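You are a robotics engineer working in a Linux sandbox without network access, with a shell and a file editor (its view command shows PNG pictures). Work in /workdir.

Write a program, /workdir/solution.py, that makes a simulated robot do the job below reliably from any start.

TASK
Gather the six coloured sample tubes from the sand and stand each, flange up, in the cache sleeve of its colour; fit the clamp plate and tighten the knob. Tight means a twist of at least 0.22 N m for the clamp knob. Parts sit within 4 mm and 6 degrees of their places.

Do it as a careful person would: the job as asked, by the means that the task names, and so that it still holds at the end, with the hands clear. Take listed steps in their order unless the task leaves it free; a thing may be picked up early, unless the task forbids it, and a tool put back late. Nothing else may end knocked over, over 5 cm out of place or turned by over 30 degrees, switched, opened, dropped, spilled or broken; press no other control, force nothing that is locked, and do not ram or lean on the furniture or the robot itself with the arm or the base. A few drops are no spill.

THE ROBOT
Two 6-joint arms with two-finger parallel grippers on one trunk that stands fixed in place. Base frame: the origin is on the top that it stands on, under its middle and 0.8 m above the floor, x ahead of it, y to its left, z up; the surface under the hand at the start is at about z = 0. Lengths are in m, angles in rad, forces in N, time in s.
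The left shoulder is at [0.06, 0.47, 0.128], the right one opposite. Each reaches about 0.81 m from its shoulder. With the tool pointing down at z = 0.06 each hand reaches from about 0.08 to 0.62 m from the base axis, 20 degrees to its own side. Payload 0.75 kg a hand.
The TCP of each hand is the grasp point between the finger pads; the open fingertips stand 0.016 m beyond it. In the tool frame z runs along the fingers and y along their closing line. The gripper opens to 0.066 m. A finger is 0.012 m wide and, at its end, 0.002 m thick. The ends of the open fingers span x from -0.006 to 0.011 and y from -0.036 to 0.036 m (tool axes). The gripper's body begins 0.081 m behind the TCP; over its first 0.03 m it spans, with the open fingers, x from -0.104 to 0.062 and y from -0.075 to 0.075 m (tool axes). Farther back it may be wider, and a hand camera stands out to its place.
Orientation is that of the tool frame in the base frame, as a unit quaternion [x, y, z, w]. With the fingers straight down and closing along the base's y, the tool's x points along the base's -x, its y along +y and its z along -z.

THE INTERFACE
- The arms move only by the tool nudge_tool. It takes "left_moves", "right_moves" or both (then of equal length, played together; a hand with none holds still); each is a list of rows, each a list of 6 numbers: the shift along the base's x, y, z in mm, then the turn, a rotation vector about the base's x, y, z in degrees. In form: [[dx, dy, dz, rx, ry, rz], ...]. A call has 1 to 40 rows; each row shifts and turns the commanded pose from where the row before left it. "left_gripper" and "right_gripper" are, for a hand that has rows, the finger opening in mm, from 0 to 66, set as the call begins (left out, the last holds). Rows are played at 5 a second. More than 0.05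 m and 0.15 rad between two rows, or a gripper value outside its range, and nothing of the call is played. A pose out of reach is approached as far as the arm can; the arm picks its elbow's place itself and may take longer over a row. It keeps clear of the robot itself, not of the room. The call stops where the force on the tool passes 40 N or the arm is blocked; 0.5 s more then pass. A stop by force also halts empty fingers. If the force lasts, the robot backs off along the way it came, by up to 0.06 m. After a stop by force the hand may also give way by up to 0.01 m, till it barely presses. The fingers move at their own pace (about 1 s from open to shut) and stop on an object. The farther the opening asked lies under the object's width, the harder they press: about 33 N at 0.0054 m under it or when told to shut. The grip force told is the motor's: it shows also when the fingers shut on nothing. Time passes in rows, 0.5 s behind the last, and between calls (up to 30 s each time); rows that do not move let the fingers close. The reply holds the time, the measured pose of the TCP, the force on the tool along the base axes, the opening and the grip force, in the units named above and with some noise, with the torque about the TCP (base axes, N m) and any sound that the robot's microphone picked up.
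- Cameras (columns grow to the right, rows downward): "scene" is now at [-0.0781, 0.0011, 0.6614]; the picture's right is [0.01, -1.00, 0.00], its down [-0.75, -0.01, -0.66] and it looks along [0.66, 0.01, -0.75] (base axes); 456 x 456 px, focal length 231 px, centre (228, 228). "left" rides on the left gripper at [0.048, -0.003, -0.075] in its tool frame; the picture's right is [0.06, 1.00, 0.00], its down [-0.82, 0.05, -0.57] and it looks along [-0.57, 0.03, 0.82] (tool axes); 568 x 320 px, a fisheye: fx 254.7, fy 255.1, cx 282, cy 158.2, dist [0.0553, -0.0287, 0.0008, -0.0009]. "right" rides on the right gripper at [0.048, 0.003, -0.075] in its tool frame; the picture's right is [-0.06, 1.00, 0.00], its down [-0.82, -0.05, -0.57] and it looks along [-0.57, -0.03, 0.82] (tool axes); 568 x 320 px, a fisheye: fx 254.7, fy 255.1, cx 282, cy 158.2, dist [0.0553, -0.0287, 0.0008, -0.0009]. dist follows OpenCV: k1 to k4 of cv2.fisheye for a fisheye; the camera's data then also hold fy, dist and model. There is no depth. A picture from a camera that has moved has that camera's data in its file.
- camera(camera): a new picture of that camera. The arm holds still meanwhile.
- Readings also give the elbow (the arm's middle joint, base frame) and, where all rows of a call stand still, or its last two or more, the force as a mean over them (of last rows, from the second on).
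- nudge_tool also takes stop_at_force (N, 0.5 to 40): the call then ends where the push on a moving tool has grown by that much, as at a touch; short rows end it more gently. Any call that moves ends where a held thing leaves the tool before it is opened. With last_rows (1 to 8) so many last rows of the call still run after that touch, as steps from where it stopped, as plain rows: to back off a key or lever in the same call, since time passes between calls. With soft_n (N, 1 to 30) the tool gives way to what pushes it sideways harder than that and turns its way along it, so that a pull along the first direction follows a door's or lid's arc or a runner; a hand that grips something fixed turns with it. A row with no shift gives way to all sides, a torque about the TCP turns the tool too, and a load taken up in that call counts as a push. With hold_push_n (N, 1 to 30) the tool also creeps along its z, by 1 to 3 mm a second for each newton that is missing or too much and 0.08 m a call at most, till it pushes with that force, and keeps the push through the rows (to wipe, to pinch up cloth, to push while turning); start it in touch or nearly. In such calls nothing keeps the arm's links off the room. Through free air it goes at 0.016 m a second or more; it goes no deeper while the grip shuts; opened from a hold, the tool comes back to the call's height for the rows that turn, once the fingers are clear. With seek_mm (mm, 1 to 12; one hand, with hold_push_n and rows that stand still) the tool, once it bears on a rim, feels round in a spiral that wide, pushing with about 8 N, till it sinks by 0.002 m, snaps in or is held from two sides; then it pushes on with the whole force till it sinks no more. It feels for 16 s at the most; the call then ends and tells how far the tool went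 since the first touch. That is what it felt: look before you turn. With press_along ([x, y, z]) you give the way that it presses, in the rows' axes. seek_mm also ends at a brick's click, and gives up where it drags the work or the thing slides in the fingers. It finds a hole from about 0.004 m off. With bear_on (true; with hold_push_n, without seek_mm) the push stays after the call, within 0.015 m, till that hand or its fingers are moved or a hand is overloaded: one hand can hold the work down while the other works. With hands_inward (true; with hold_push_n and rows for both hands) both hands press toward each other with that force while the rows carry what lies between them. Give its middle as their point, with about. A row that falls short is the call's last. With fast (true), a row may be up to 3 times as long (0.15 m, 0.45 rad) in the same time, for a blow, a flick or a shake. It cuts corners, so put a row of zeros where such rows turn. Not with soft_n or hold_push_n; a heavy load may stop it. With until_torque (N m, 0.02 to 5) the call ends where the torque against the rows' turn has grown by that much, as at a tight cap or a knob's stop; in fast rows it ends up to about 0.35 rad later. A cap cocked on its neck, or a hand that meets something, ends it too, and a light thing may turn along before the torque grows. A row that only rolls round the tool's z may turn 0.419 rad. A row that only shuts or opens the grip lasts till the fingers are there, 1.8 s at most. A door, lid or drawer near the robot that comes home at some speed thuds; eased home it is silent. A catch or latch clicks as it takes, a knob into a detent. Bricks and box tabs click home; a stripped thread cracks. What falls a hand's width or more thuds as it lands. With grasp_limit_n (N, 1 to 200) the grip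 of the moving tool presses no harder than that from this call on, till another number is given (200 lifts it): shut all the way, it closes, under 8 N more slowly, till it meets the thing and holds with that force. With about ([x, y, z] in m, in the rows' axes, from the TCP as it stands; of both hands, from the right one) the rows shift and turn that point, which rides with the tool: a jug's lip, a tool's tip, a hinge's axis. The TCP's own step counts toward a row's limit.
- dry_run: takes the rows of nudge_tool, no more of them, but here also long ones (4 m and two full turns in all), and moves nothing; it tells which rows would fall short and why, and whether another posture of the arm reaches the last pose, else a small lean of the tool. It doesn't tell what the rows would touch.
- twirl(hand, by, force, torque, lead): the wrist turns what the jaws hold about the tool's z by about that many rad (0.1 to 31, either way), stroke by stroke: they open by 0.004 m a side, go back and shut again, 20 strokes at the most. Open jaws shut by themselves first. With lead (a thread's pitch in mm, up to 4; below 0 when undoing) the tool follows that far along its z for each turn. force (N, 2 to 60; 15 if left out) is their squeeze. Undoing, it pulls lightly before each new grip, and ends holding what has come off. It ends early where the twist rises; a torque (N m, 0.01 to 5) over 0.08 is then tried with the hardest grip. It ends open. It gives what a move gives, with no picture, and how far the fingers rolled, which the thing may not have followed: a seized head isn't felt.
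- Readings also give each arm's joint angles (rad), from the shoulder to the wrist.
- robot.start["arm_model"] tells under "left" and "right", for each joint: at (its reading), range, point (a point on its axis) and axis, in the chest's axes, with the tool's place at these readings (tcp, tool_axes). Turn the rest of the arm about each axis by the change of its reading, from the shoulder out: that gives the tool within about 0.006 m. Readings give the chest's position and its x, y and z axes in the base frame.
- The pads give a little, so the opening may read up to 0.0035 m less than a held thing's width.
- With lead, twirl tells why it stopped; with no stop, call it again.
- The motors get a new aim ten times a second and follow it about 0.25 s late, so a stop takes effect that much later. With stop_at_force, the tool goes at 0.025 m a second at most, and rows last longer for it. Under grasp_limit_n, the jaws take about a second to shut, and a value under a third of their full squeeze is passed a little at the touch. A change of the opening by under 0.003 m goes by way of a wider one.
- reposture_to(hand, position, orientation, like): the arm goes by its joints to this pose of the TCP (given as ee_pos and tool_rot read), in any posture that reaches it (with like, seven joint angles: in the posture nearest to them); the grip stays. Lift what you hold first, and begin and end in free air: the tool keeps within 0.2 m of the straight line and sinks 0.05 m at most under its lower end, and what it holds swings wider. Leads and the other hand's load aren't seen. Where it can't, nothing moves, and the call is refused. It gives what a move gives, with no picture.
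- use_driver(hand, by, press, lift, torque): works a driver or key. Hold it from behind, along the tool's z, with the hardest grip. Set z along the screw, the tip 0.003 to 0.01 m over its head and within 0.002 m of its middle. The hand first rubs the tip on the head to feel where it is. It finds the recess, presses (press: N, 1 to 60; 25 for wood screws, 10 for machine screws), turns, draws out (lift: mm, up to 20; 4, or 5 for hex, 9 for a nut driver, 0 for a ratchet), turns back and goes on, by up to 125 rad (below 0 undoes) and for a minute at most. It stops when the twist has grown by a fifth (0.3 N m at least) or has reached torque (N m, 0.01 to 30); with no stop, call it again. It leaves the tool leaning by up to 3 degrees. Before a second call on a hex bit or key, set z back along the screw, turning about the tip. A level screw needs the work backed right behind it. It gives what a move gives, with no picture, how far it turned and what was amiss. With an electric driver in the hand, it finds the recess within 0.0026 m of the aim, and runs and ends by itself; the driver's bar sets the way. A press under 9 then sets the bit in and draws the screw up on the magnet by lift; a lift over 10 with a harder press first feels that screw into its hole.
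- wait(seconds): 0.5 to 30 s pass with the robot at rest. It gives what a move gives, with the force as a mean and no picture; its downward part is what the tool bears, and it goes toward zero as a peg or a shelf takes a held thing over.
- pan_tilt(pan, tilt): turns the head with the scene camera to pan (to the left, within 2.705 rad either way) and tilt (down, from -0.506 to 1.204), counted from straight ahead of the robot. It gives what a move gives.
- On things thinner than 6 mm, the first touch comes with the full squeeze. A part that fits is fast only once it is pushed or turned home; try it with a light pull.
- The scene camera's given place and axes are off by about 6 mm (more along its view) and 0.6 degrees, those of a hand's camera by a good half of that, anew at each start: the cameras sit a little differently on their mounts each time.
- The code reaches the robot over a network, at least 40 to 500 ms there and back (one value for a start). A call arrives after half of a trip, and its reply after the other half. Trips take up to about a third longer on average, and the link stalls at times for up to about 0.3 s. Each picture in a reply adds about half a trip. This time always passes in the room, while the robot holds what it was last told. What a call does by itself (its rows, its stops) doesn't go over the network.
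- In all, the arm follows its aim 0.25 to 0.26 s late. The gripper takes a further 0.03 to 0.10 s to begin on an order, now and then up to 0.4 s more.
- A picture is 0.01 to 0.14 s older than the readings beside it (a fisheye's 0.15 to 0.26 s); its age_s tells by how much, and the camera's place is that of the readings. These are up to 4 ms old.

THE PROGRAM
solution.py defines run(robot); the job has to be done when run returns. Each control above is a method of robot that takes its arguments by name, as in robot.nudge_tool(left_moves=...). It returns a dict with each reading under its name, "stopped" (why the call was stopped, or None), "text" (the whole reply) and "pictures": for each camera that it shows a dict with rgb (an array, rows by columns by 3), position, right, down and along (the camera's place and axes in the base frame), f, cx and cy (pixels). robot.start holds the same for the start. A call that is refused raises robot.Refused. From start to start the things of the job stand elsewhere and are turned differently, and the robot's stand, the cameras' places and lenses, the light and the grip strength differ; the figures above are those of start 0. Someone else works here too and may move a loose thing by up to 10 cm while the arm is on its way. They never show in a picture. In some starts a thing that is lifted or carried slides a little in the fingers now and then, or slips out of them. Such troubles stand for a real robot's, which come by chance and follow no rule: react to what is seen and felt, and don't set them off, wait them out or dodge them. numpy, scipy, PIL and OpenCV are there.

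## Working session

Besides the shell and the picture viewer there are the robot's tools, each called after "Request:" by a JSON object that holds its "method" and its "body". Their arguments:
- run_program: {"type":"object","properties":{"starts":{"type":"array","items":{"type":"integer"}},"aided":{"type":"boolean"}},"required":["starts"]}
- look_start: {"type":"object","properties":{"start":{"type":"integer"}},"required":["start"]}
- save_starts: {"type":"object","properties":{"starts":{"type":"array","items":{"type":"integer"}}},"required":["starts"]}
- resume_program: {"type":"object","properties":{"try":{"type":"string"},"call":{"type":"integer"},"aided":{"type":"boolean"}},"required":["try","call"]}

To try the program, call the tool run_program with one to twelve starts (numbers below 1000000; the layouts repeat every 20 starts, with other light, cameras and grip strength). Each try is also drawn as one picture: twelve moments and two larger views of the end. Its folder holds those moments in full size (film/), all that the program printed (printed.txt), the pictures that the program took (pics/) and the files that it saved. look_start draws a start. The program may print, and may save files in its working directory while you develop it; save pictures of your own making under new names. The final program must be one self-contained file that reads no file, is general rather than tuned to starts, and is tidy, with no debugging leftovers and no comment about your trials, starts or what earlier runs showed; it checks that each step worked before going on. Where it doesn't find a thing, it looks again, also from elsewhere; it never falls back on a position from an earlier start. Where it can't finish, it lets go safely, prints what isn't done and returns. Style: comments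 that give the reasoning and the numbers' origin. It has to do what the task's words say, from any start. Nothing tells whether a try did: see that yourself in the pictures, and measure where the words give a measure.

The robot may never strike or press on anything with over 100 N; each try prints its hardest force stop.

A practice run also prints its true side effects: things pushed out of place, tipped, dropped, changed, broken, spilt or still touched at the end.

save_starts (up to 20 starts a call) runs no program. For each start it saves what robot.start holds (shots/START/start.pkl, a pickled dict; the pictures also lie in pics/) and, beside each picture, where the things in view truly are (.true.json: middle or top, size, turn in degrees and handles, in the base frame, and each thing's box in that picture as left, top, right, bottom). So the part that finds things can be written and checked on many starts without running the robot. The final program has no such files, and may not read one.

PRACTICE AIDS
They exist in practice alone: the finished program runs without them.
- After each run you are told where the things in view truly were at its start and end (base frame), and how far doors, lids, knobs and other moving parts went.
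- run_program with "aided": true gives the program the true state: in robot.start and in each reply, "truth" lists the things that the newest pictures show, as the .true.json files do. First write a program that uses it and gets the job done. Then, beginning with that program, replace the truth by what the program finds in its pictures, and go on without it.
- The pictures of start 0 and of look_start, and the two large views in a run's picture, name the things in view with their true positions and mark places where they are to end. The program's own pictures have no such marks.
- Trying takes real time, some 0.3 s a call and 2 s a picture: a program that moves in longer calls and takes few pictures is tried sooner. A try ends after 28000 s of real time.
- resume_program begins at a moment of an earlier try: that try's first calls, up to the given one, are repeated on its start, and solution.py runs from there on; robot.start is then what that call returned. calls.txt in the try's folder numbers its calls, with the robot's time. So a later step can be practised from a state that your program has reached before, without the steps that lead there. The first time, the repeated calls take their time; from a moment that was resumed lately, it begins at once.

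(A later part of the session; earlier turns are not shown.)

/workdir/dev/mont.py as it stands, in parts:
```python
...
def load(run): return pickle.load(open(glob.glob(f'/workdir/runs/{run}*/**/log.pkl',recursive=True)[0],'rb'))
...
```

```bash
cd /workdir && cat src/b_things.py src/f_sight.py
```

```text
# ---------------------------------------------------------------- the things, as stacks of cones

COLOURS = ["green", "blue", "purple", "red", "orange", "yellow"]  # the sleeves' order round the post
PAINTS = COLOURS + ["gold", "grey", "dark", "dim"]


class Shape:
    """Cut cones along z: (x, y, z0, z1, r0, r1) in mm, paint, and the weight of their edges in a fit."""

    def __init__(self, parts):
        self.size = MM * np.array([p[:6] for p in parts], float)
        self.paint = np.array([PAINTS.index(p[6]) for p in parts])
        self.weight = np.array([p[7] for p in parts], float)
        self.middle = self.size[:, 3].max() / 2 * UP

    def points(self, part, along, angle):
        x, y, z0, z1, r0, r1 = self.size[part].T
        r = r0 + along * (r1 - r0)
        return np.c_[x + r * np.cos(angle), y + r * np.sin(angle), z0 + along * (z1 - z0)]

    def skin(self):
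        """Points spread over the parts of the main paint, and their normals, as long as the area each stands for."""
        points, normals = [], []
        for x, y, z0, z1, r, _ in self.size[self.paint == self.paint.min()]:
            flat = z1 - z0 < r / 4
            n = 8 if flat else 1 + int((z1 - z0) / 0.012)
            for part, angle in itertools.product((np.arange(n) + 0.5) / n, np.arange(10) * 36 * DEG):
                out = heading(angle + 7 * part)
                if flat:
                    points += [(x, y, z) + r * math.sqrt(part) * out for z in (z0, z1)]
                    normals += [way * math.pi * r * r / (10 * n) for way in (-UP, UP)]
                else:
                    points.append((x, y, z0 + part * (z1 - z0)) + r * out)
                    normals.append(out * 2 * math.pi * r * (z1 - z0) / (10 * n))
        return np.array(points), np.array(normals)

    def cast(self, eye, rays):
        """Distance to the first part that each ray meets (9 m for none), and that part."""
        x, y, z0, z1, r0, r1 = self.size.T
        slope = (r1 - r0) / (z1 - z0)
        ox, oy, r = eye[0] - x, eye[1] - y, r0 + slope * (eye[2] - z0)
        dx, dy, dz = rays[:, :1], rays[:, 1:2], rays[:, 2:] + 1e-12
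        a, b = dx * dx + dy * dy - (slope * dz) ** 2 + 1e-12, dx * ox + dy * oy - r * slope * dz
        root = b * b - a * (ox * ox + oy * oy - r * r)
        t = (-b - np.sqrt(np.maximum(root, 0))) / a
        z = eye[2] + t * dz
        t = np.where((root > 0) & (t > 0) & (z >= z0) & (z <= z1), t, 9.0)
        for level, radius in ((z0, r0), (z1, r1)):
            u = (level - eye[2]) / dz
            t = np.where((u > 0) & (u < t) & ((ox + u * dx) ** 2 + (oy + u * dy) ** 2 <= radius ** 2), u, t)
        return t.min(1), t.argmin(1)

    def outline(self, eye, density):
        """Samples (part, along, angle, is a flank) on rims and flanks, density of them per radian of view."""
        rows = [np.zeros((0, 4))]
        for k in np.flatnonzero(self.weight):
            x, y, z0, z1, r0, r1 = self.size[k]
            view = eye - (x, y, (z0 + z1) / 2)
            per_m, aside = density / np.linalg.norm(view), math.hypot(view[0], view[1]) + 1e-9
            for end, r in ((0, r0), (1, r1))[int(z1 - z0 < 0.3 * MM):]:
                n = int(np.clip(2 * math.pi * r * per_m, 10, 160))
                rows.append(np.c_[np.full(n, k), np.full(n, end), np.arange(n) * 2 * math.pi / n, np.zeros(n)])
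            c = (r0 + (r1 - r0) * (eye[2] - z0) / (z1 - z0)) / aside
            n = int((z1 - z0) * per_m * aside / np.linalg.norm(view))
            for s in (1, -1) if abs(c) < 1 and n else ():
                angle = math.atan2(view[1], view[0]) + s * math.acos(c)
                rows.append(np.c_[np.full(n, k), (np.arange(n) + 0.5) / n, np.full(n, angle), np.ones(n)])
        part, along, angle, flank = np.vstack(rows).T
        return part.astype(int), along, angle, flank


# Sizes were measured by fitting these shapes to hand camera pictures, with the plate's 150 mm as the scale.
# The cache's origin is on the sand under the post, its x axis points to the green sleeve.
RING, FLOOR, MOUTH, STUD_TOP = 60 * MM, 30 * MM, 147.8 * MM, 267 * MM
SLEEVES = {c: RING * heading(i * 60 * DEG) for i, c in enumerate(COLOURS)}
CACHE = Shape([part for c, (x, y, _) in ((c, at / MM) for c, at in SLEEVES.items())
               for part in ((x, y, 128.4, 147.8, 17.2, 17.2, c, 1), (x, y, 34.9, 128.4, 14.4, 14.4, "grey", 0.5),
                            (x, y, 30, 34.9, 18.8, 18.8, c, 0.5))]
              + [(0, 0, 30, 221, 6, 6, "grey", 0.5), (0, 0, 221, 267, 3.6, 3.6, "grey", 0.5),
                 (0, 167.5, 30, 44, 22, 22, "dark", 0)])
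# A tube's origin is its tip, and z points to the flange.
TUBE_LENGTH = 195 * MM
TUBES = {c: Shape([(0, 0, 0, 4, 8, 11, "grey", 0.5), (0, 0, 4, 18, 11, 11, "grey", 0.7),
                   (0, 0, 18, 24, 9.5, 9.5, "dark", 0.7), (0, 0, 24, 116, 10, 10, c, 1),
                   (0, 0, 116, 130, 9.5, 9.5, "dark", 0.7), (0, 0, 130, 143, 13.5, 13.5, c, 1),
                   (0, 0, 143, 148, 9.5, 9.5, "dark", 0), (0, 0, 148, 151, 13, 13, "grey", 0),
                   (0, 0, 151, 168, 13.5, 13.5, c, 1), (0, 0, 168, 183, 13, 13, "grey", 0.5),
                   (0, 0, 183, 195, 13, 20.5, "grey", 0.3)]) for c in COLOURS}
# The origins of plate and knob are the middles of their undersides.
PLATE_HEIGHT, KNOB_HEIGHT = 20 * MM, 24 * MM
PLATE = Shape([(0, 0, 0, 4, 75, 75, "gold", 1), (0, 0, 4, 20, 16, 16, "gold", 1),
               (0, 0, 20, 20.1, 4.5, 4.5, "dim", 1)])
KNOB = Shape([(0, 0, 0, 8, 12, 12, "dark", 1), (0, 0, 8, 24, 20, 20, "dark", 1), (0, 0, 24, 24.1, 4, 4, "dim", 1)])
# The knob's outline measures it best, but is much the same whichever way it lies. Its faces and hole tell the way.
KNOB_FACES = Shape([(0, 0, -0.1, 0, 4, 4, "dim", 3), (0, 0, 0, 8, 12, 12, "dark", 1), (0, 0, 7.9, 8, 20, 20, "dim", 1),
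                    (0, 0, 8, 24, 20, 20, "dark", 1), (0, 0, 24, 24.1, 20, 20, "dim", 1),
                    (0, 0, 24.1, 24.2, 4, 4, "dark", 3)])
SHAPES = {**TUBES, "plate": PLATE, "knob": KNOB}
# Where each thing belongs, and where plate and knob are stowed on the cache's foot, the plate on a peg.
PLACES = {**{c: at + FLOOR * UP for c, at in SLEEVES.items()},
          "plate": (FLOOR + TUBE_LENGTH) * UP, "knob": (FLOOR + TUBE_LENGTH + PLATE_HEIGHT) * UP}
THREAD = 7 * MM  # the knob slips onto the stud down to this far over its place, and is screwed from there
PEG = np.array([0, 0.1675, 0.037])
STOWED = {"plate": shift(*PEG + 7 * MM * UP), "knob": shift(-0.082, 0.087, FLOOR)}


def lying(x, y, yaw):
    """A tube with its middle at x, y: it rests on its 11 mm tip and 20.5 mm flange, so it rises by 3 degrees."""
    return frame(heading(yaw, -3 * DEG), -UP, (x, y, 16 * MM)) @ shift(z=-TUBE_LENGTH / 2)


def resting(name, x, y):
    """The poses in which a thing may rest on the sand with its middle over x, y."""
    if name in COLOURS:
        return [lying(x, y, yaw) for yaw in YAWS[::3]]
    if name == "plate":
        return [shift(x, y)]
    on_side = [frame(heading(yaw), -UP, (x, y, 20 * MM)) @ shift(*-KNOB.middle) for yaw in YAWS[::3]]
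    return [shift(x, y), frame(-UP, heading(0), (x, y, KNOB_HEIGHT))] + on_side


def landmarks(name, T):
    """Points of a thing that a camera should see."""
    if name in COLOURS:
        return apply(T, np.outer(np.linspace(0, TUBE_LENGTH, 9), UP))
    radius, top = (0.07, 4 * MM) if name == "plate" else (0.02, KNOB_HEIGHT)
    return apply(T, [radius * heading(a) + top * UP for a in np.arange(8) * 45 * DEG])


def apart(name, A, B):
    """How far apart two poses of a thing are, its turn about its own axis left out."""
    ends = [(0, 0, 0), (TUBE_LENGTH if name in COLOURS else 0.04) * UP]
    return np.linalg.norm(apply(A, ends) - apply(B, ends), axis=1).max()


def disc_balls(x, y, z, radius, ball):
    rings = np.arange(radius - ball, -ball / 2, -1.6 * ball)
    return np.array([(x + r * math.cos(a), y + r * math.sin(a), z, ball) for r in rings
                     for a in np.linspace(0, 2 * math.pi, 1 + int(5 * abs(r) / ball), endpoint=False)])


# The same things as balls, for keeping clear of them. The cache's foot spans three circles.
FOOT = [(0, 0, 0.085), (0, 0.1675, 0.030), (-0.082, 0.087, 0.022)]
FOOT_BALLS = np.vstack([disc_balls(*(a + k * np.subtract(b, a))[:2], 0.015, a[2] + k * (b[2] - a[2]), 0.015)
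                        for a, b, k in ((FOOT[0], FOOT[1], 0), (FOOT[0], FOOT[1], 0.6), (FOOT[0], FOOT[1], 1),
                                        (FOOT[2], FOOT[0], 0), (FOOT[2], FOOT[0], 0.3), (FOOT[2], FOOT[1], 0.4))])
SLEEVE_BALLS = {c: np.vstack([beads(at + FLOOR * UP, at + (MOUTH - 0.015) * UP, 0.017),
                              disc_balls(at[0], at[1], MOUTH - 0.005, 0.018, 0.005)]) for c, at in SLEEVES.items()}
PEG_BALLS = np.vstack([disc_balls(*PEG, 0.022, 0.007), (*PEG + 0.013 * UP, 0.004)])
POST_BALLS = beads(FLOOR * UP, (STUD_TOP - 0.005) * UP, 0.0065)
BASE_BALLS = np.vstack([FOOT_BALLS, PEG_BALLS, *SLEEVE_BALLS.values()])
CACHE_BALLS = np.vstack([BASE_BALLS, POST_BALLS])
TUBE_BALLS = np.vstack([beads(0.011 * UP, 0.125 * UP, 0.011), beads(0.135 * UP, 0.18 * UP, 0.014),
                        disc_balls(0, 0, 0.190, 0.021, 0.005)])
BALLS = {**{c: TUBE_BALLS for c in COLOURS},
         "plate": np.vstack([disc_balls(0, 0, 0.002, 0.076, 0.005), disc_balls(0, 0, 0.012, 0.016, 0.008)]),
         "knob": np.vstack([disc_balls(0, 0, z, 0.021, 0.007) for z in (0.007, 0.017)])}


def lowest(name, T):
    """Height of a thing's lowest point."""
    _, _, z0, z1, r0, r1 = SHAPES[name].size.T
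    return T[2, 3] + (np.r_[z0, z1] * T[2, 2] - np.r_[r0, r1] * math.sin(lean(T))).min()


# ---------------------------------------------------------------- looking

# Shares of an outline that find their edge. A shape in the wrong place or the wrong way round gets under half,
# so GOOD tells a thing apart and SURE ends the search. FAIR does for a thing that is known to be about there
# and may lie in the hand's shadow.
FAIR, GOOD, SURE = 0.35, 0.52, 0.6
# Standard deviations of the calibration's unknowns, after the task's figures: the joints' zero errors
# (the roll has most of the 2 to 6 degrees), the camera's mount (3 mm, 0.35 degrees), the cache's pose.
ARM_SPREAD = np.r_[np.array([1, 1, 1, 1.5, 1.5, 6]) * DEG, [3 * MM] * 3, [0.35 * DEG] * 3]
CACHE_SPREAD = np.array([0.03, 0.03, 0.5 * MM, 0.1 * DEG, 0.1 * DEG, 0.1])
# The same for fitting a pose: of the cache on its feet, of a thing at rest on a known level, and in any attitude.
STANDING = [0.01, 0.01, 1e-5, 1e-5, 1e-5, 0.1]
RESTING = [0.01, 0.01, 1 * MM, 0.01, 0.01, 0.08]
LEANING = [0.01, 0.01, 0.01, 0.15, 0.15, 0.15]
CACHE_MARKS = np.array([at + z * UP for at in SLEEVES.values() for z in (0.04, 0.14, 0.14)] + [0.22 * UP])


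class Sight(Cell):
    def __init__(self, robot):
        super().__init__(robot)
        self.head = told_pose(self.link.reply["pictures"]["scene"])
        self.sightings = []  # per picture of the cache: arm, its readings, the camera in the cache's frame, weight
        self.eyes = collections.defaultdict(list)  # the places from which each thing has been looked at

    def pieces(self, arm, q, opening):
        """What may stand in the view of an arm's camera: its own fingers and the other gripper."""
        other = self.other(arm)
        return gripper(tool_at(arm.hand, q), opening)[:2] + gripper(other.tool, other.width)

    def picture(self, arm):
        data = self.link.call("camera", camera=arm.hand)["pictures"][arm.hand]
        return Picture(data, arm.tool @ arm.mount, self.pieces(arm, arm.q, arm.width))

    def overview(self):
        """The head camera's picture, with the empty hands out of the way."""
        for arm in self.arms:
            if not arm.load:
                self.park(arm)
        data = self.link.call("camera", camera="scene")["pictures"]["scene"]
        return Picture(data, self.head, [p for arm in self.arms for p in gripper(arm.tool, arm.width)])

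    def vantages(self, arm, points, balls, clear, ranges, pitches, rolls=(0,), bodies=()):
        """Postures that aim the camera at the points: (share of them seen, angles, camera pose)."""
        middle, found = points.mean(0), []
        bearing = math.atan2(*(middle - shoulder(arm.hand))[1::-1])
        # The fingers leave free the picture's middle and, more widely, the part beyond their tips.
        for far, pitch, swing, roll, rise in itertools.product(ranges, pitches, range(-60, 61, 15), rolls, (0, 20)):
            T = aimed(bearing + swing * DEG, pitch * DEG) @ spin(roll * DEG)
            camera = T @ arm.mount
            T[:3, 3] = middle - apply(camera, far * np.array([0, -math.sin(rise * DEG), math.cos(rise * DEG)]))
            q = solve(arm.hand, T, -0.05)
            if q is not None and self.room(arm.hand, q, OPEN, balls, sand=0.5) > clear:
                view = View(arm.lens, T @ arm.mount, self.pieces(arm, q, OPEN))
                found.append((view.sees(points, bodies).mean(), q, view.camera))
        return found

    def calibrate(self):
        """Find the cache, and the arms' errors from six different looks at it with each hand."""
        picture = self.overview()
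        guess = spot_cache(picture)
        if guess is None:
            raise Trouble("the cache is not in view")
        self.cache = fit_thing(picture, CACHE, guess, STANDING, reaches=(4, 3, 2)).bodies[0][1]
        for arm in self.arms:
            # Until they are found, keep high over all that may lie about, and 45 mm off the cache.
            options = [q for seen, q, _ in self.vantages(arm, apply(self.cache, CACHE_MARKS), self.obstacles(), 0.045,
                                                         (0.22, 0.3), (35, 55, 75, 95), (-50, 0, 50))
                       if seen > 0.85 and self.room(arm.hand, q, OPEN, np.zeros((0, 4))) > 0.079
                       and tool_at(arm.hand, q)[2, 3] > 0.15]
            taken = []
            while len(taken) < 6:
                if not options:
                    raise Trouble(f"the {arm.hand} camera does not find the cache")
                novelty = [min(np.linalg.norm(q - p) for p in taken or [arm.q]) for q in options]
                q = options.pop(np.argmax(novelty) if taken else np.argmin(novelty))
                self.travel(arm, q, OPEN)
                if self.sight_cache(arm, self.picture(arm), first=not taken):
                    taken.append(q)
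            self.park(arm)
        self.head = fit_camera(picture, self.head, [(CACHE, self.cache)], (6 * MM, 0.6 * DEG), (6, 4, 3, 2)).camera

    def sight_cache(self, arm, picture, first=False):
        """Add a picture of the cache to the calibration; returns whether the cache was found in it."""
        bodies, camera, fits = self.bodies(), picture.camera, []
        for roll in (0, -7, 7) if first else (0,):
            picture.look_from(camera @ inverse(arm.mount) @ spin(roll * DEG) @ arm.mount)
            swing_onto(picture, bodies[:1])
            fits.append(fit_camera(picture, picture.camera, bodies, (0.015, 4 * DEG)))
        fit = max(fits, key=lambda f: f.share[0])
        fit = fit_camera(picture, fit.camera, bodies, (0.015, 4 * DEG), (4, 3))
        if fit.share[0] < GOOD or fit.found[0] < 100:
            return False
        # Constant errors describe an arm to about 0.5 mm and 0.1 degrees only.
        weight = np.linalg.cholesky(np.linalg.inv(fit.covariance + np.diag(np.repeat([0.5 * MM, 0.1 * DEG], 3) ** 2))).T
        self.sightings.append((arm, arm.q - arm.zero, inverse(self.cache) @ fit.camera, weight))
        level = shift(*self.cache[:2, 3]) @ spin(math.atan2(self.cache[1, 0], self.cache[0, 0]))
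        spread = np.r_[ARM_SPREAD, ARM_SPREAD, CACHE_SPREAD]

        def errors(x):
            own = dict(zip(self.arms, (x * spread)[:24].reshape(2, 12)))
            cache, rows = level @ small((x * spread)[24:]), [x]
            for a, angles, seen, w in self.sightings:
                off = inverse(cache @ seen) @ tool_at(a.hand, angles + own[a][:6]) @ a.told_mount @ small(own[a][6:])
                rows.append(w @ np.r_[off[:3, 3], rotvec(off[:3, :3])])
            return np.concatenate(rows)

        x = least_squares(errors, np.zeros(30), loss="soft_l1", f_scale=2.5).x * spread
        for a, own in zip(self.arms, x[:24].reshape(2, 12)):
            a.zero, a.mount = own[:6], a.told_mount @ small(own[6:])
        self.cache = level @ small(x[24:])
        return True

    def staleness(self, name, camera):
        """About how many looks at a thing were taken from near this place; one more from there adds little."""
        return sum(math.exp(-np.linalg.norm(camera[:3, 3] - eye) / 0.08) for eye in self.eyes[name])

    def look_at(self, name, points, ranges, dip):
        """A picture of a thing's points from the free hand that sees them best, looking down by about dip, or None."""
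        options, bodies = [], self.bodies(name)
        for arm in (arm for arm in self.arms if not arm.load):
            other = self.other(arm)
            balls = np.vstack([self.obstacles()] + ([self.balls_of(other) + (0, 0, 0, 0.01)] if other.load else []))
            vantages = self.vantages(arm, points, balls, 0.035, ranges, (50, 70, 90, 110), (-60, 0, 60), bodies)
            for seen, q, camera in vantages:
                way = points.mean(0) - camera[:3, 3]
                score = 2 * seen - 2 * np.linalg.norm(way) - 0.5 * abs(unit(way)[2] + math.sin(dip))
                score -= 0.5 * self.staleness(name, camera) + 0.15 * np.linalg.norm((q - arm.q) * LEVER)
                options.append((score, arm, q, camera))
        if not options:
            return None
        _, arm, q, camera = max(options, key=lambda o: o[0])
        self.eyes[name].append(camera[:3, 3])
        self.travel(arm, q, OPEN)
        return self.picture(arm)

    def follow_cache(self):
        """See whether the cache has been pushed, by the head camera and then from close by; returns how far."""
        def refit(picture, guesses, good_to, reaches):
            fit = max((fit_thing(picture, CACHE, T, STANDING, self.bodies("cache"), reaches)
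                       for T in guesses if T is not None), key=lambda f: f.share[0])
            if fit.share[0] > GOOD and fit.found[0] > 40 and away(fit.bodies[0][1]) > good_to:
                self.move_cache(fit.bodies[0][1])

        def away(T):
            return np.linalg.norm(apply(T, CACHE_MARKS) - apply(self.cache, CACHE_MARKS), axis=1).max()

        before, picture = self.cache, self.overview()
        refit(picture, [self.cache, spot_cache(picture)], 10 * MM, (4, 3, 2))
        picture = self.look_at("cache", apply(self.cache, CACHE_MARKS), (0.22, 0.3), 30 * DEG)
        if picture:
            refit(picture, [self.cache], 3 * MM, (10, 6, 3, 3))
        return away(before)

    def knob_fits(self, middles):
        """Whether the knob can have its middle at these points: not in the cache's base, nor over 0.3 m from it."""
        at = apply(inverse(self.cache), middles)
        return (distance(at, BASE_BALLS) > 8 * MM) & (np.hypot(at[..., 0], at[..., 1]) < 0.3)

    def guesses(self, picture, name, count):
        """Rough poses at which a picture may show a thing at rest."""
        others = self.bodies(name)
        if name in COLOURS:
            return spot_tube(Plan(picture, 18 * MM, others), name, count)
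        if name == "plate":
            return [T for z in (0, STOWED["plate"][2, 3]) for T in spot_plate(Plan(picture, z, others), count)]
        middles = apply(self.cache, np.mgrid[-0.3:0.3:0.005, -0.3:0.3:0.005, 0.1:0.4:0.2].reshape(3, -1).T)
        middles[:, 2] = self.level(middles) + KNOB.middle[2]
        middles = np.unique(middles[self.knob_fits(middles) & picture.sees(middles, others)].round(4), axis=0)
        return [shift(*at - KNOB.middle) for at in spot_knob(picture, middles, count)]

    def find(self, picture, name, hint):
        """The best fit of a thing in a picture, tried first at the pose hint: its share and the pose."""
        others, shape = self.bodies(name), KNOB_FACES if name == "knob" else SHAPES[name]

        def fitted(guess, spread):
            if picture.sees(landmarks(name, guess), others).mean() < 0.3:
                return 0, guess
            fit = fit_thing(picture, shape, guess, spread, others, (14, 8, 4, 3) if name == "knob" else (8, 5, 3, 3))
            T, least = fit.bodies[0][1], 30
            share = fit.share[0] - 0.05 * (spread is LEANING)  # more freedom fits better anyway
            if name == "knob":  # on the sand its outline also finds edges in shadows and among pebbles
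                middle = apply(T, shape.middle)
                doubt = ramp(blackness(picture, middle[None])[0], 0.4, 0.1) * (middle[2] < FLOOR)
                share = (share - 0.15 * doubt) * self.knob_fits(middle)
            elif name == "plate":  # only its hub tells which way up it is, and it does not turn over in a short fall
                share *= T[2, 2] > 0
            elif self.in_place(name, T) is not None:  # little but grey shows of a tube in its sleeve
                share, least = share + 0.1, 15
            return (share, T) if share > 0 and fit.found[0] > least and lowest(name, T) > -5 * MM else (0, guess)

        def best(guesses, spread):
            return max((fitted(guess, spread) for guess in guesses), key=lambda f: f[0], default=(0, hint))

        def attitudes(T):
            """The knob looks alike whichever way it lies, so each way is tried."""
            middle = apply(T, shape.middle)
            return [shift(z=self.level(middle)) @ way for way in resting(name, *middle[:2])] if name == "knob" else [T]

        fits = [best(attitudes(hint) + [self.cache @ shift(*PLACES[name] + THREAD * UP * (name == "knob"))], RESTING)]
        if fits[0][0] < SURE:
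            fits.append(best([way for T in self.guesses(picture, name, 2) for way in attitudes(T)], RESTING))
        if max(f[0] for f in fits) < SURE and name != "knob":
            fits.append(best(Cover(picture, shape, others).hunt(self.random, self.cache[:3, 3], 5), LEANING))
        return max(fits + [fitted(T, LEANING) for _, T in fits], key=lambda f: f[0])

    def hints(self, name, overview):
        """Places to look for a thing at: where it was last or is stowed, where the head camera suggests, all over."""
        if name in self.lost:
            yield self.lost[name]
        if name in STOWED:
            yield self.cache @ STOWED[name]
        hints = self.guesses(overview or self.overview(), name, 3)[::2 if name in COLOURS else 1]
        yield from [T for T in hints if abs(T[1, 3] - self.cache[1, 3]) < 0.45][:4]
        yield self.cache @ shift(*PLACES[name])
        for y, x in itertools.product((0.15, -0.15, 0, 0.3, -0.3), (-0.17, 0, 0.15)):
            yield resting(name, *self.cache[:2, 3] + (x, y))[0]

    def locate(self, name, overview=None):
        """Find a thing in a close picture that is aimed at it."""
        for hint in self.hints(name, overview):
            for _ in range(3):
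                middle = apply(hint, SHAPES[name].middle)
                # The small knob is looked at from close by. It, and what is high on the cache, show best from aside.
                ranges = (0.16, 0.23, 0.32) if name == "knob" else (0.24, 0.3, 0.38)
                dip = 40 * DEG if name == "knob" or middle[2] > 0.1 else 90 * DEG
                picture = self.look_at(name, landmarks(name, hint), ranges, dip)
                share, hint = self.find(picture, name, hint) if picture else (0, hint)
                if share > GOOD and np.linalg.norm(apply(hint, SHAPES[name].middle) - middle) < 0.03:
                    return self.found(name, hint)
                if share < (FAIR + GOOD) / 2:
                    break
        raise Trouble(f"the {name} was not found")

    def in_place(self, name, T):
        """The pose in its place that a thing seen at T has, or None. Beside its place it would be 25 mm off."""
        place = self.cache @ shift(*PLACES[name])
        place = place @ shift(z=np.clip(T[2, 3] - place[2, 3], 0, THREAD * (name == "knob")))
        return place if apart(name, T, place) < 8 * MM else None

    def found(self, name, T):
        self.lost.pop(name, None)
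        place = self.in_place(name, T)
        self.things[name] = T if place is None else place
        if place is not None:
            self.done.add(name)

    def lose(self, name, T):
        """Forget a thing's pose; it is to be looked for near T."""
        self.things.pop(name, None)
        self.done.discard(name)
        self.lost[name] = T
```

```bash
cd /workdir && cat dev/s.sh; cat dev/ev.sh; d=runs/027_start49; grep -n "TROUBLE\|STOPPED\|TEXT" $d/dbg.txt | cut -c1-220 | head -20; echo; n=$(grep -n "^\[185 " $d/dbg.txt | head -1 | cut -d: -f1); sed -n "$((n-14)),$((n+12))p" $d/dbg.txt | cut -c1-260
```

```text
sed 's/grip change/gc/; s/origin in cache/o/; s/truth off/t/; s/ cpu[0-9]*//; s/  */ /g; s/ d \[[^]]*\] e \[[^]]*\]//; s/ sag .*//' /workdir/runs/$1*/dbg.txt | cut -c1-${2:-200}
# events: injections, troubles, the last find before each fetch
awk '/INJECT|TROUBLE|>> lay|leave/{print} /\] find/{last=$0; n++} />> fetch/{if (n>2 || lost) print "   ", n, last; n=0; lost=0} />> locate/{lost=1}' /workdir/runs/$1/dbg.txt | sed 's/ cpu[0-9]*//; s/  */ /g; s/truth off/t/; s/\[ /[/g; s/\. / /g; s/\.\]/]/g; s/TROUBLE/!/; s/ [0-9]* \[(.*//; s/ [0-9]*s\]/]/; s/ True.*//; s/: the thing left the tool//' | cut -c1-${2:-120} | awk '{k=$0; sub(/^ *[0-9]* *\[[0-9]*\] (find [0-9]*)?/,"",k); print}' 
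81:[62 256s cpu111] STOPPED nudge_tool stopped in row 9 (right hand): the held thing left the tool; the commanded pose is now the measured one clock: 256.2
91:[62 256s cpu111] TROUBLE the red slipped out of the fingers
251:[185 695s cpu244] STOPPED nudge_tool stopped in row 19 (right hand): the held thing left the tool; the commanded pose is now the measured one clock: 694.9
261:[185 695s cpu244] TROUBLE the right arm did not get there: stopped in row 19 (right hand): the held thing left the tool; the commanded pose is now the measured one
308:[230 912s cpu353] TROUBLE the yellow was not found
356:[276 1130s cpu447] TROUBLE the yellow was not found
404:[322 1350s cpu542] TROUBLE the yellow was not found
451:[368 1578s cpu646] TROUBLE the yellow was not found
499:[414 1793s cpu740] TROUBLE the yellow was not found
547:[460 2032s cpu849] TROUBLE the yellow was not found
594:[505 2249s cpu946] TROUBLE the yellow was not found
642:[551 2461s cpu1044] TROUBLE the yellow was not found
689:[596 2684s cpu1146] TROUBLE the yellow was not found
738:[643 2892s cpu1225] TROUBLE the yellow was not found
783:[687 3116s cpu1320] TROUBLE the yellow was not found
831:[733 3349s cpu1428] TROUBLE the yellow was not found
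879:[779 3577s cpu1522] TROUBLE the yellow was not found
926:[825 3813s cpu1629] TROUBLE the yellow was not found
973:[870 4051s cpu1742] TROUBLE the yellow was not found
1021:[917 4279s cpu1834] TROUBLE the yellow was not found

[175 656s cpu225]  follow right to [ 218. -139.   83.] d [  0 -94 -73   4 166 -23] e [0 3 0 0 0 4] mm [-0.2 -0.2 -1.1] w 66.1 F [-1.4 -0.8 -1.3] M [ 0.12 -0.01 -0.12] sag [-3 21  7  3 -2  1]
[176 656s cpu226] find 176 yellow 0.72 at [220. -92.  16.] lean 87 truth off [ 5.  -4.   0.5] tilt 93 yaw 1.0 2 [(0.72, 265), (0.72, 263)]
[176 656s cpu226] checkpoint 176 step done 4
[176 656s cpu226] >> fetch ['yellow']
[176 656s cpu226] >> take ['right', 'yellow']
[177 661s cpu227]  follow right to [ 221. -150.   87.] d [-136 -322  398  226 -551 -219] e [  3 -10   0  -1   3  -1] mm [-0.9  0.2  3.5] w 66.1 F [-1.4 -0.3 -0.6] M [ 0.11  0.01 -0.02] sag [-1 15  7  2  0  0]
[178 661s cpu227] find 178 yellow 0.76 at [221. -91.  16.] lean 86 truth off [ 5.6 -3.3  0.5] tilt 93 yaw 1.0 2 [(0.76, 188), (0.76, 185)]
[179 665s cpu227]  follow right to [ 221. -145.   62.] d [  4  67  21   2 -77   4] e [-2  0 -2  0  2 -2] mm [ 0.9 -0.2  0.3] w 44.8 F [-0.8 -0.5 -1.6] M [ 0.1  -0.02  0.03] sag [-2 15  6  2  1 -1]
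[180 665s cpu228] find 180 yellow 0.68 at [220. -92.  16.] lean 86 truth off [ 5.  -4.1  0.5] tilt 93 yaw 1.0 2 [(0.68, 186), (0.68, 186)]
[181 669s cpu228]  follow right to [ 221. -141.   28.] d [  11   81   30    6 -108   -4] e [-2 -1  1  2 -5 -8] mm [0.8 0.5 0.1] w 44.8 F [ 0.4  0.7 -0.7] M [ 0.05 -0.05  0.02] sag [-3 15  6  1 -1 -3]
[182 670s cpu228]  jaws right 0 -> 27.2 31.3
[183 674s cpu228]  follow right to [ 221. -141.   88.] d [   2 -111  -88  -14  202   32] e [ 0 -1 11 -4 -1  1] mm [-1.1 -3.3 -2.8] w 27.1 F [-0.9 -2.  -2.8] M [-0.04 -0.05 -0.04] sag [-3 15 12 -1  0 -3]
[184 674s cpu229] watch right yellow [([0.58], [172.0]), ([0.58], [172.0])] grip change [-0.9  0.9 -0.1] [ 0.  -0.6  0.4] origin in cache [-196.9   40.2   66.5] lean 86.0 truth off [ 5.2 -3.6  0.7] tilt 94 yaw 0.0
[184 674s cpu229] >> stand ['right']
[185 695s cpu244] STOPPED nudge_tool stopped in row 19 (right hand): the held thing left the tool; the commanded pose is now the measured one clock: 694.9
left_ee_pos: [0.2422, 0.3337, 0.3037]
left_tool_rot: [0.326, 0.945, 0.003, -0.01]
left_ft_force: [-0.5, -0.8, -1.0]
left_torque: [0.0, -0.01, 0.03]
left_grip_width: 0.0657
left_grip_force: 0.1
left_joint angles: [0.642, -0.389, 0.0, 1.705, 0.0, 1.847, -0.023]
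left_elbow: [0.0116, 0.5033
[185 695s cpu244]  follow right to [447. -96. 321.] d [ -683   506 -1031  1291   652  2141] e [  597  -417   576  -556  -570 -1446] mm [-228.6   99.8  -72. ] w 0.1 F [4.2 7.4 1.6] M [ 0.    0.11 -0.03] sag [-3 15 12 -1  0 -3]
[185 695s cpu244] TROUBLE the right arm did not get there: stopped in row 19 (right hand): the held thing left the tool; the commanded pose is now the measured one
[185 695s cpu244] checkpoint 185 take_stock done 4
[185 695s cpu244] in_line yellow [219.7 242.2] 
```

```bash
cd /workdir && for s in 40 42; do d=runs/027_start$s; echo == $s; grep -n "TROUBLE\|STOPPED\|TEXT" $d/dbg.txt | cut -c1-260 | head -12; done
```

```text
== 40
297:[229 835s cpu279] STOPPED nudge_tool stopped in row 30 (left hand): the held thing left the tool; the commanded pose is now the measured one clock: 835.2
307:[229 835s cpu279] TROUBLE the left arm did not get there: stopped in row 30 (left hand): the held thing left the tool; the commanded pose is now the measured one
== 42
164:[127 464s cpu146] STOPPED nudge_tool stopped in row 12 (left hand): the held thing left the tool; the commanded pose is now the measured one clock: 464.5
174:[127 464s cpu146] TROUBLE the purple slipped out of the fingers
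253:[189 675s cpu217] STOPPED nudge_tool stopped in row 10 (right hand): the held thing left the tool; the commanded pose is now the measured one clock: 674.7
263:[189 675s cpu217] TROUBLE the blue slipped out of the fingers
```

```bash
cd /workdir && cat > dev/t14.py <<'EOF'
import pickle, sys, numpy as np, glob
np.set_printoptions(precision=3, suppress=True, linewidth=200)
for d in sys.argv[1:]:
  for f in sorted(glob.glob(f'/workdir/runs/{d}*/log.pkl')):
    L = pickle.load(open(f, 'rb'))
    for i, (name, k, r) in enumerate(L):
        if r.get('stopped') and 'left the tool' in r['stopped']:
            hand = 'left' if 'left_moves' in k else 'right'
            rows = np.array(k[hand + '_moves'])
            row = int(r['stopped'].split('row ')[1].split()[0])
            print(f.split('/')[-2], i + 1, hand, 'row', row, 'of', len(rows), 'speed mm/s', (np.linalg.norm(rows[row - 1, :3]) * 5).round(), 'deg/s', (np.linalg.norm(rows[row-1, 3:]) * 5).round(), 'from', L[i - 1][2].get(hand + '_ee_pos'), 'at', r[hand + '_ee_pos'], r[hand + '_tool_rot'])
            print('    ', [l for l in r['text'].split('\n') if 'sound' in l.lower() or 'heard' in l.lower()])
EOF
python dev/t14.py 0
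```

```text
009_start6 28 right row 11 of 39 speed mm/s 33.0 deg/s 27.0 from [0.4064, -0.133, 0.0779] at [0.4327, -0.1297, 0.1095] [0.173, 0.966, 0.174, -0.079]
     []
013_start11 107 right row 16 of 39 speed mm/s 133.0 deg/s 22.0 from None at [0.2861, -0.1704, 0.1326] [0.221, 0.917, -0.075, -0.324]
     ['heard: thud']
013_start11 205 left row 12 of 12 speed mm/s 30.0 deg/s 3.0 from [0.4115, 0.254, 0.0263] at [0.4114, 0.2549, 0.0859] [-0.234, 0.971, 0.022, 0.053]
     []
015_start3 10 left row 10 of 38 speed mm/s 120.0 deg/s 26.0 from None at [0.4682, 0.1988, 0.2319] [-0.173, 0.926, -0.032, 0.335]
     []
023_start1 56 right row 12 of 12 speed mm/s 26.0 deg/s 3.0 from [0.2093, -0.1271, 0.0282] at [0.2113, -0.1289, 0.0858] [0.742, -0.665, -0.026, -0.08]
     []
023_start1 73 left row 10 of 40 speed mm/s 40.0 deg/s 27.0 from None at [0.3223, 0.1507, 0.1727] [0.55, 0.761, -0.063, 0.339]
     ['heard: thud']
023_start1 133 right row 11 of 11 speed mm/s 26.0 deg/s 3.0 from [0.1988, -0.1387, 0.0271] at [0.2014, -0.1413, 0.0845] [0.728, -0.684, 0.043, -0.006]
     []
023_start12 199 right row 9 of 9 speed mm/s 32.0 deg/s 4.0 from None at [0.2648, -0.0382, 0.0518] [-0.679, 0.733, 0.033, 0.011]
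     []
023_start3 174 left row 9 of 12 speed mm/s 8.0 deg/s 0.0 from [0.4115, 0.2917, 0.0299] at [0.4147, 0.2931, 0.0827] [-0.202, 0.975, 0.004, 0.097]
     []
024_start28 63 left row 11 of 40 speed mm/s 85.0 deg/s 27.0 from None at [0.2972, 0.0999, 0.1608] [0.373, 0.897, -0.208, 0.118]
     ['heard: thud']
024_start28 240 left row 11 of 40 speed mm/s 65.0 deg/s 27.0 from None at [0.2505, -0.0449, 0.2083] [0.611, 0.743, -0.272, 0.011]
     ['heard: thud']
027_start40 229 left row 30 of 32 speed mm/s 0.0 deg/s 0.0 from None at [0.4524, 0.017, 0.3272] [0.157, 0.865, -0.062, 0.472]
     []
027_start42 127 left row 12 of 12 speed mm/s 28.0 deg/s 3.0 from [0.408, 0.2564, 0.0234] at [0.4051, 0.2541, 0.0796] [0.966, 0.205, 0.152, -0.049]
     []
027_start42 189 right row 10 of 12 speed mm/s 0.0 deg/s 0.0 from [0.4678, -0.2712, 0.028] at [0.4675, -0.2708, 0.0823] [0.055, 0.998, 0.016, 0.012]
     []
027_start49 62 right row 9 of 12 speed mm/s 8.0 deg/s 0.0 from [0.2137, -0.1456, 0.0274] at [0.2114, -0.1444, 0.0836] [-0.692, 0.718, 0.076, 0.031]
     []
027_start49 185 right row 19 of 40 speed mm/s 56.0 deg/s 27.0 from None at [0.2195, 0.0007, 0.2564] [-0.248, 0.863, 0.435, -0.07]
     ['heard: thud']
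```

```bash
cd /workdir && for s in 40 42 49; do d=runs/027_start$s; ls $d | grep -v "^pic_\|^state_" | tr '\n' ' '; echo; done; ls runs | tail -12
```

```text
calls.txt dbg.txt film film.png log.pkl pics printed.txt solution.py 
calls.txt dbg.txt film film.png log.pkl pics printed.txt solution.py 
calls.txt dbg.txt film film.png log.pkl pics printed.txt solution.py 
025_start29
026_start29
027_start34
027_start35
027_start40
027_start41
027_start42
027_start43
027_start44
027_start46
027_start47
027_start49
```

View /workdir/runs/027_start42/film.png

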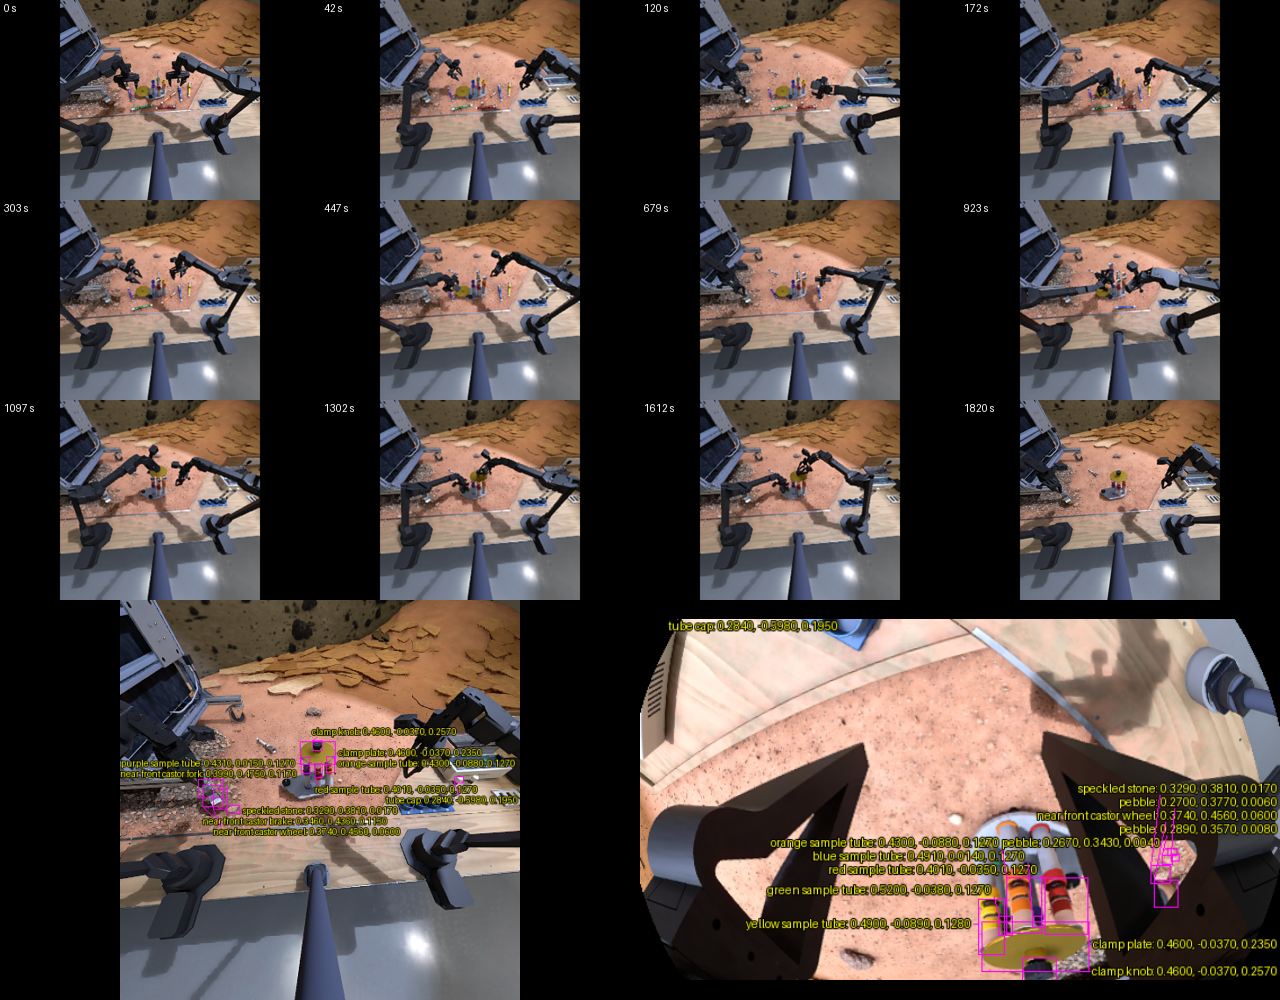

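```bash
cd /workdir && bash dev/ev.sh 027_start42 150; echo; bash dev/ev.sh 027_start40 150 | tail -12
```

```text
 8 [49] find 49 knob 0.66 at [379 51 42] lean 0 t [1.8 -0.9 -0.4] tilt 0 yaw -90.0
[73] leave red
[94] leave orange
[118] leave green
[127] ! the purple slipped out of the fingers
 4 [137] find 137 purple 0.7 at [461 232 15] lean 86 t [3.4 -0.5 -0.6] tilt 93 yaw -71.0
[149] >> lay ['right']
 3 [156] find 156 yellow 0.75 at [264 -86 17] lean 87 t [-0.1 -0.4 1.4] tilt 93 yaw 0.0
[180] leave yellow
[189] ! the blue slipped out of the fingers
 3 [197] find 197 blue 0.68 at [420 -257 15] lean 87 t [-0.4 -3 -0.9] tilt 93 yaw 84.0
[205] >> lay ['right']
 3 [212] find 212 blue 0.71 at [262 -87 18] lean 86 t [-0.1 -4 1.5] tilt 93 yaw 177.0
[223] >> lay ['left']
 3 [231] find 231 purple 0.71 at [458 269 16] lean 87 t [1 -3.1 0.9] tilt 93 yaw 104.0
[262] leave purple
[286] leave blue
[312] leave plate
[335] leave knob

[115] leave green
[137] leave purple
[146] >> lay ['right']
 3 [154] find 154 blue 0.73 at [261 -38 17] lean 87 t [-0.9 -4 1.1] tilt 93 yaw 179.0
[177] leave blue
[185] >> lay ['right']
 3 [193] find 193 yellow 0.66 at [418 -218 17] lean 87 t [-3.5 -0.8 0.9] tilt 93 yaw 84.0
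[214] leave yellow
[229] ! the left arm did not get there: stopped in row 30 (left hand): the held thing left the tool; the commanded pose is now the measured one
 4 [238] find 238 plate 0.81 at [486 369 11] lean 1 t [-0.4 -1.3 -5.9] tilt 3 yaw -165.0
[267] leave plate
[291] leave knob
```

```bash
cd /workdir && cat runs/027_start42/printed.txt | head -20; cat > dev/t15.py <<'EOF'
import pickle, sys, numpy as np, glob
np.set_printoptions(precision=3, suppress=True, linewidth=200)
f = glob.glob(f'/workdir/runs/{sys.argv[1]}*/log.pkl')[0]
L = pickle.load(open(f, 'rb'))
names = {}
for i, (name, k, r) in enumerate(L):
    for t in r.get('truth') or []:
        names.setdefault(t['name'], []).append((i + 1, np.array(t['centre']), t['size']))
for n, v in names.items():
    print(n, len(v), end='; ')
print()
print(L[0][2].keys())
EOF
python dev/t15.py 027_start42 | cut -c1-1500
```

```text
Looking again: the purple slipped out of the fingers.
Looking again: the blue slipped out of the fingers.
Done: the tubes stand in their sleeves, the plate is on, the knob took about 0.27 N m.Traceback (most recent call last):
  File "/workdir/dev/t15.py", line 8, in <module>
    names.setdefault(t['name'], []).append((i + 1, np.array(t['centre']), t['size']))
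                                                                          ~^^^^^^^^
KeyError: 'size'
```

```bash
cd /workdir && sed -i "s/t\['size'\]/t.get('size')/; s/np.array(t\['centre'\])/np.array(t.get('centre', t.get('top', [0,0,0])))/" dev/t15.py && python dev/t15.py 027_start42 | cut -c1-1500; python - <<'EOF'
import json,glob
f=sorted(glob.glob('/workdir/shots/2/pics/*scene*.true.json'))
print(f)
d=json.load(open(f[0]))
d=d if isinstance(d,list) else d.get('things',d)
for t in d: print({k:v for k,v in t.items() if k in ('name','centre','size','top')})
EOF
```

```text
red sample tube 546; yellow sample tube 546; green sample tube 546; blue sample tube 546; orange sample tube 546; purple sample tube 546; clamp plate 546; clamp knob 546; crust crumb 3306; near front castor brake 30; near front castor fork 14; gravel stone 15; pebble 544; near front castor wheel 8; tube cap 14; sample cache 354; speckled stone 8; flat pebble 72; long stone 3; 
dict_keys(['stopped', 'text', 'clock', 'left_ee_pos', 'left_tool_rot', 'left_ft_force', 'left_torque', 'left_grip_width', 'left_grip_force', 'left_joint angles', 'left_elbow', 'right_ee_pos', 'right_tool_rot', 'right_ft_force', 'right_torque', 'right_grip_width', 'right_grip_force', 'right_joint angles', 'right_elbow', 'chest position', 'chest axes', 'head pan, tilt', 'truth'])
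['/workdir/shots/2/pics/000_scene.true.json']
{'name': 'red sample tube', 'centre': [0.262, -0.089, 0.016], 'size': [0.041, 0.041, 0.195]}
{'name': 'yellow sample tube', 'centre': [0.464, -0.38, 0.016], 'size': [0.041, 0.041, 0.195]}
{'name': 'green sample tube', 'centre': [0.28, 0.134, 0.016], 'size': [0.041, 0.041, 0.195]}
{'name': 'blue sample tube', 'centre': [0.419, -0.265, 0.016], 'size': [0.041, 0.041, 0.195]}
{'name': 'orange sample tube', 'centre': [0.369, -0.129, 0.016], 'size': [0.041, 0.041, 0.195]}
{'name': 'purple sample tube', 'centre': [0.456, 0.27, 0.016], 'size': [0.041, 0.041, 0.195]}
{'name': 'clamp plate', 'centre': [0.459, 0.132, 0.054], 'size': [0.15, 0.15, 0.02]}
{'name': 'clamp knob', 'centre': [0.377, 0.052, 0.042], 'size': [0.04, 0.04, 0.024]}
{'name': 'crust crumb', 'centre': [0.304, -0.129, 0.004], 'size': [0.013, 0.011, 0.007]}
{'name': 'crust crumb', 'centre': [0.307, -0.085, 0.004], 'size': [0.015, 0.01, 0.008]}
{'name': 'crust crumb', 'centre': [0.334, -0.202, 0.004], 'size': [0.013, 0.012, 0.008]}
{'name': 'crust crumb', 'centre': [0.377, -0.21, 0.003], 'size': [0.01, 0.009, 0.006]}
{'name': 'crust crumb', 'centre': [0.269, -0.213, 0.004], 'size': [0.013, 0.011, 0.008]}
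{'name': 'crust crumb', 'centre': [0.314, -0.238, 0.003], 'size': [0.013, 0.009, 0.007]}
{'name': 'crust crumb', 'centre': [0.304, -0.253, 0.003], 'size': [0.008, 0.008, 0.005]}
{'name': 'sample cache', 'centre': [0.45, 0.021, 0.134], 'size': [0.282, 0.189, 0.267]}
```

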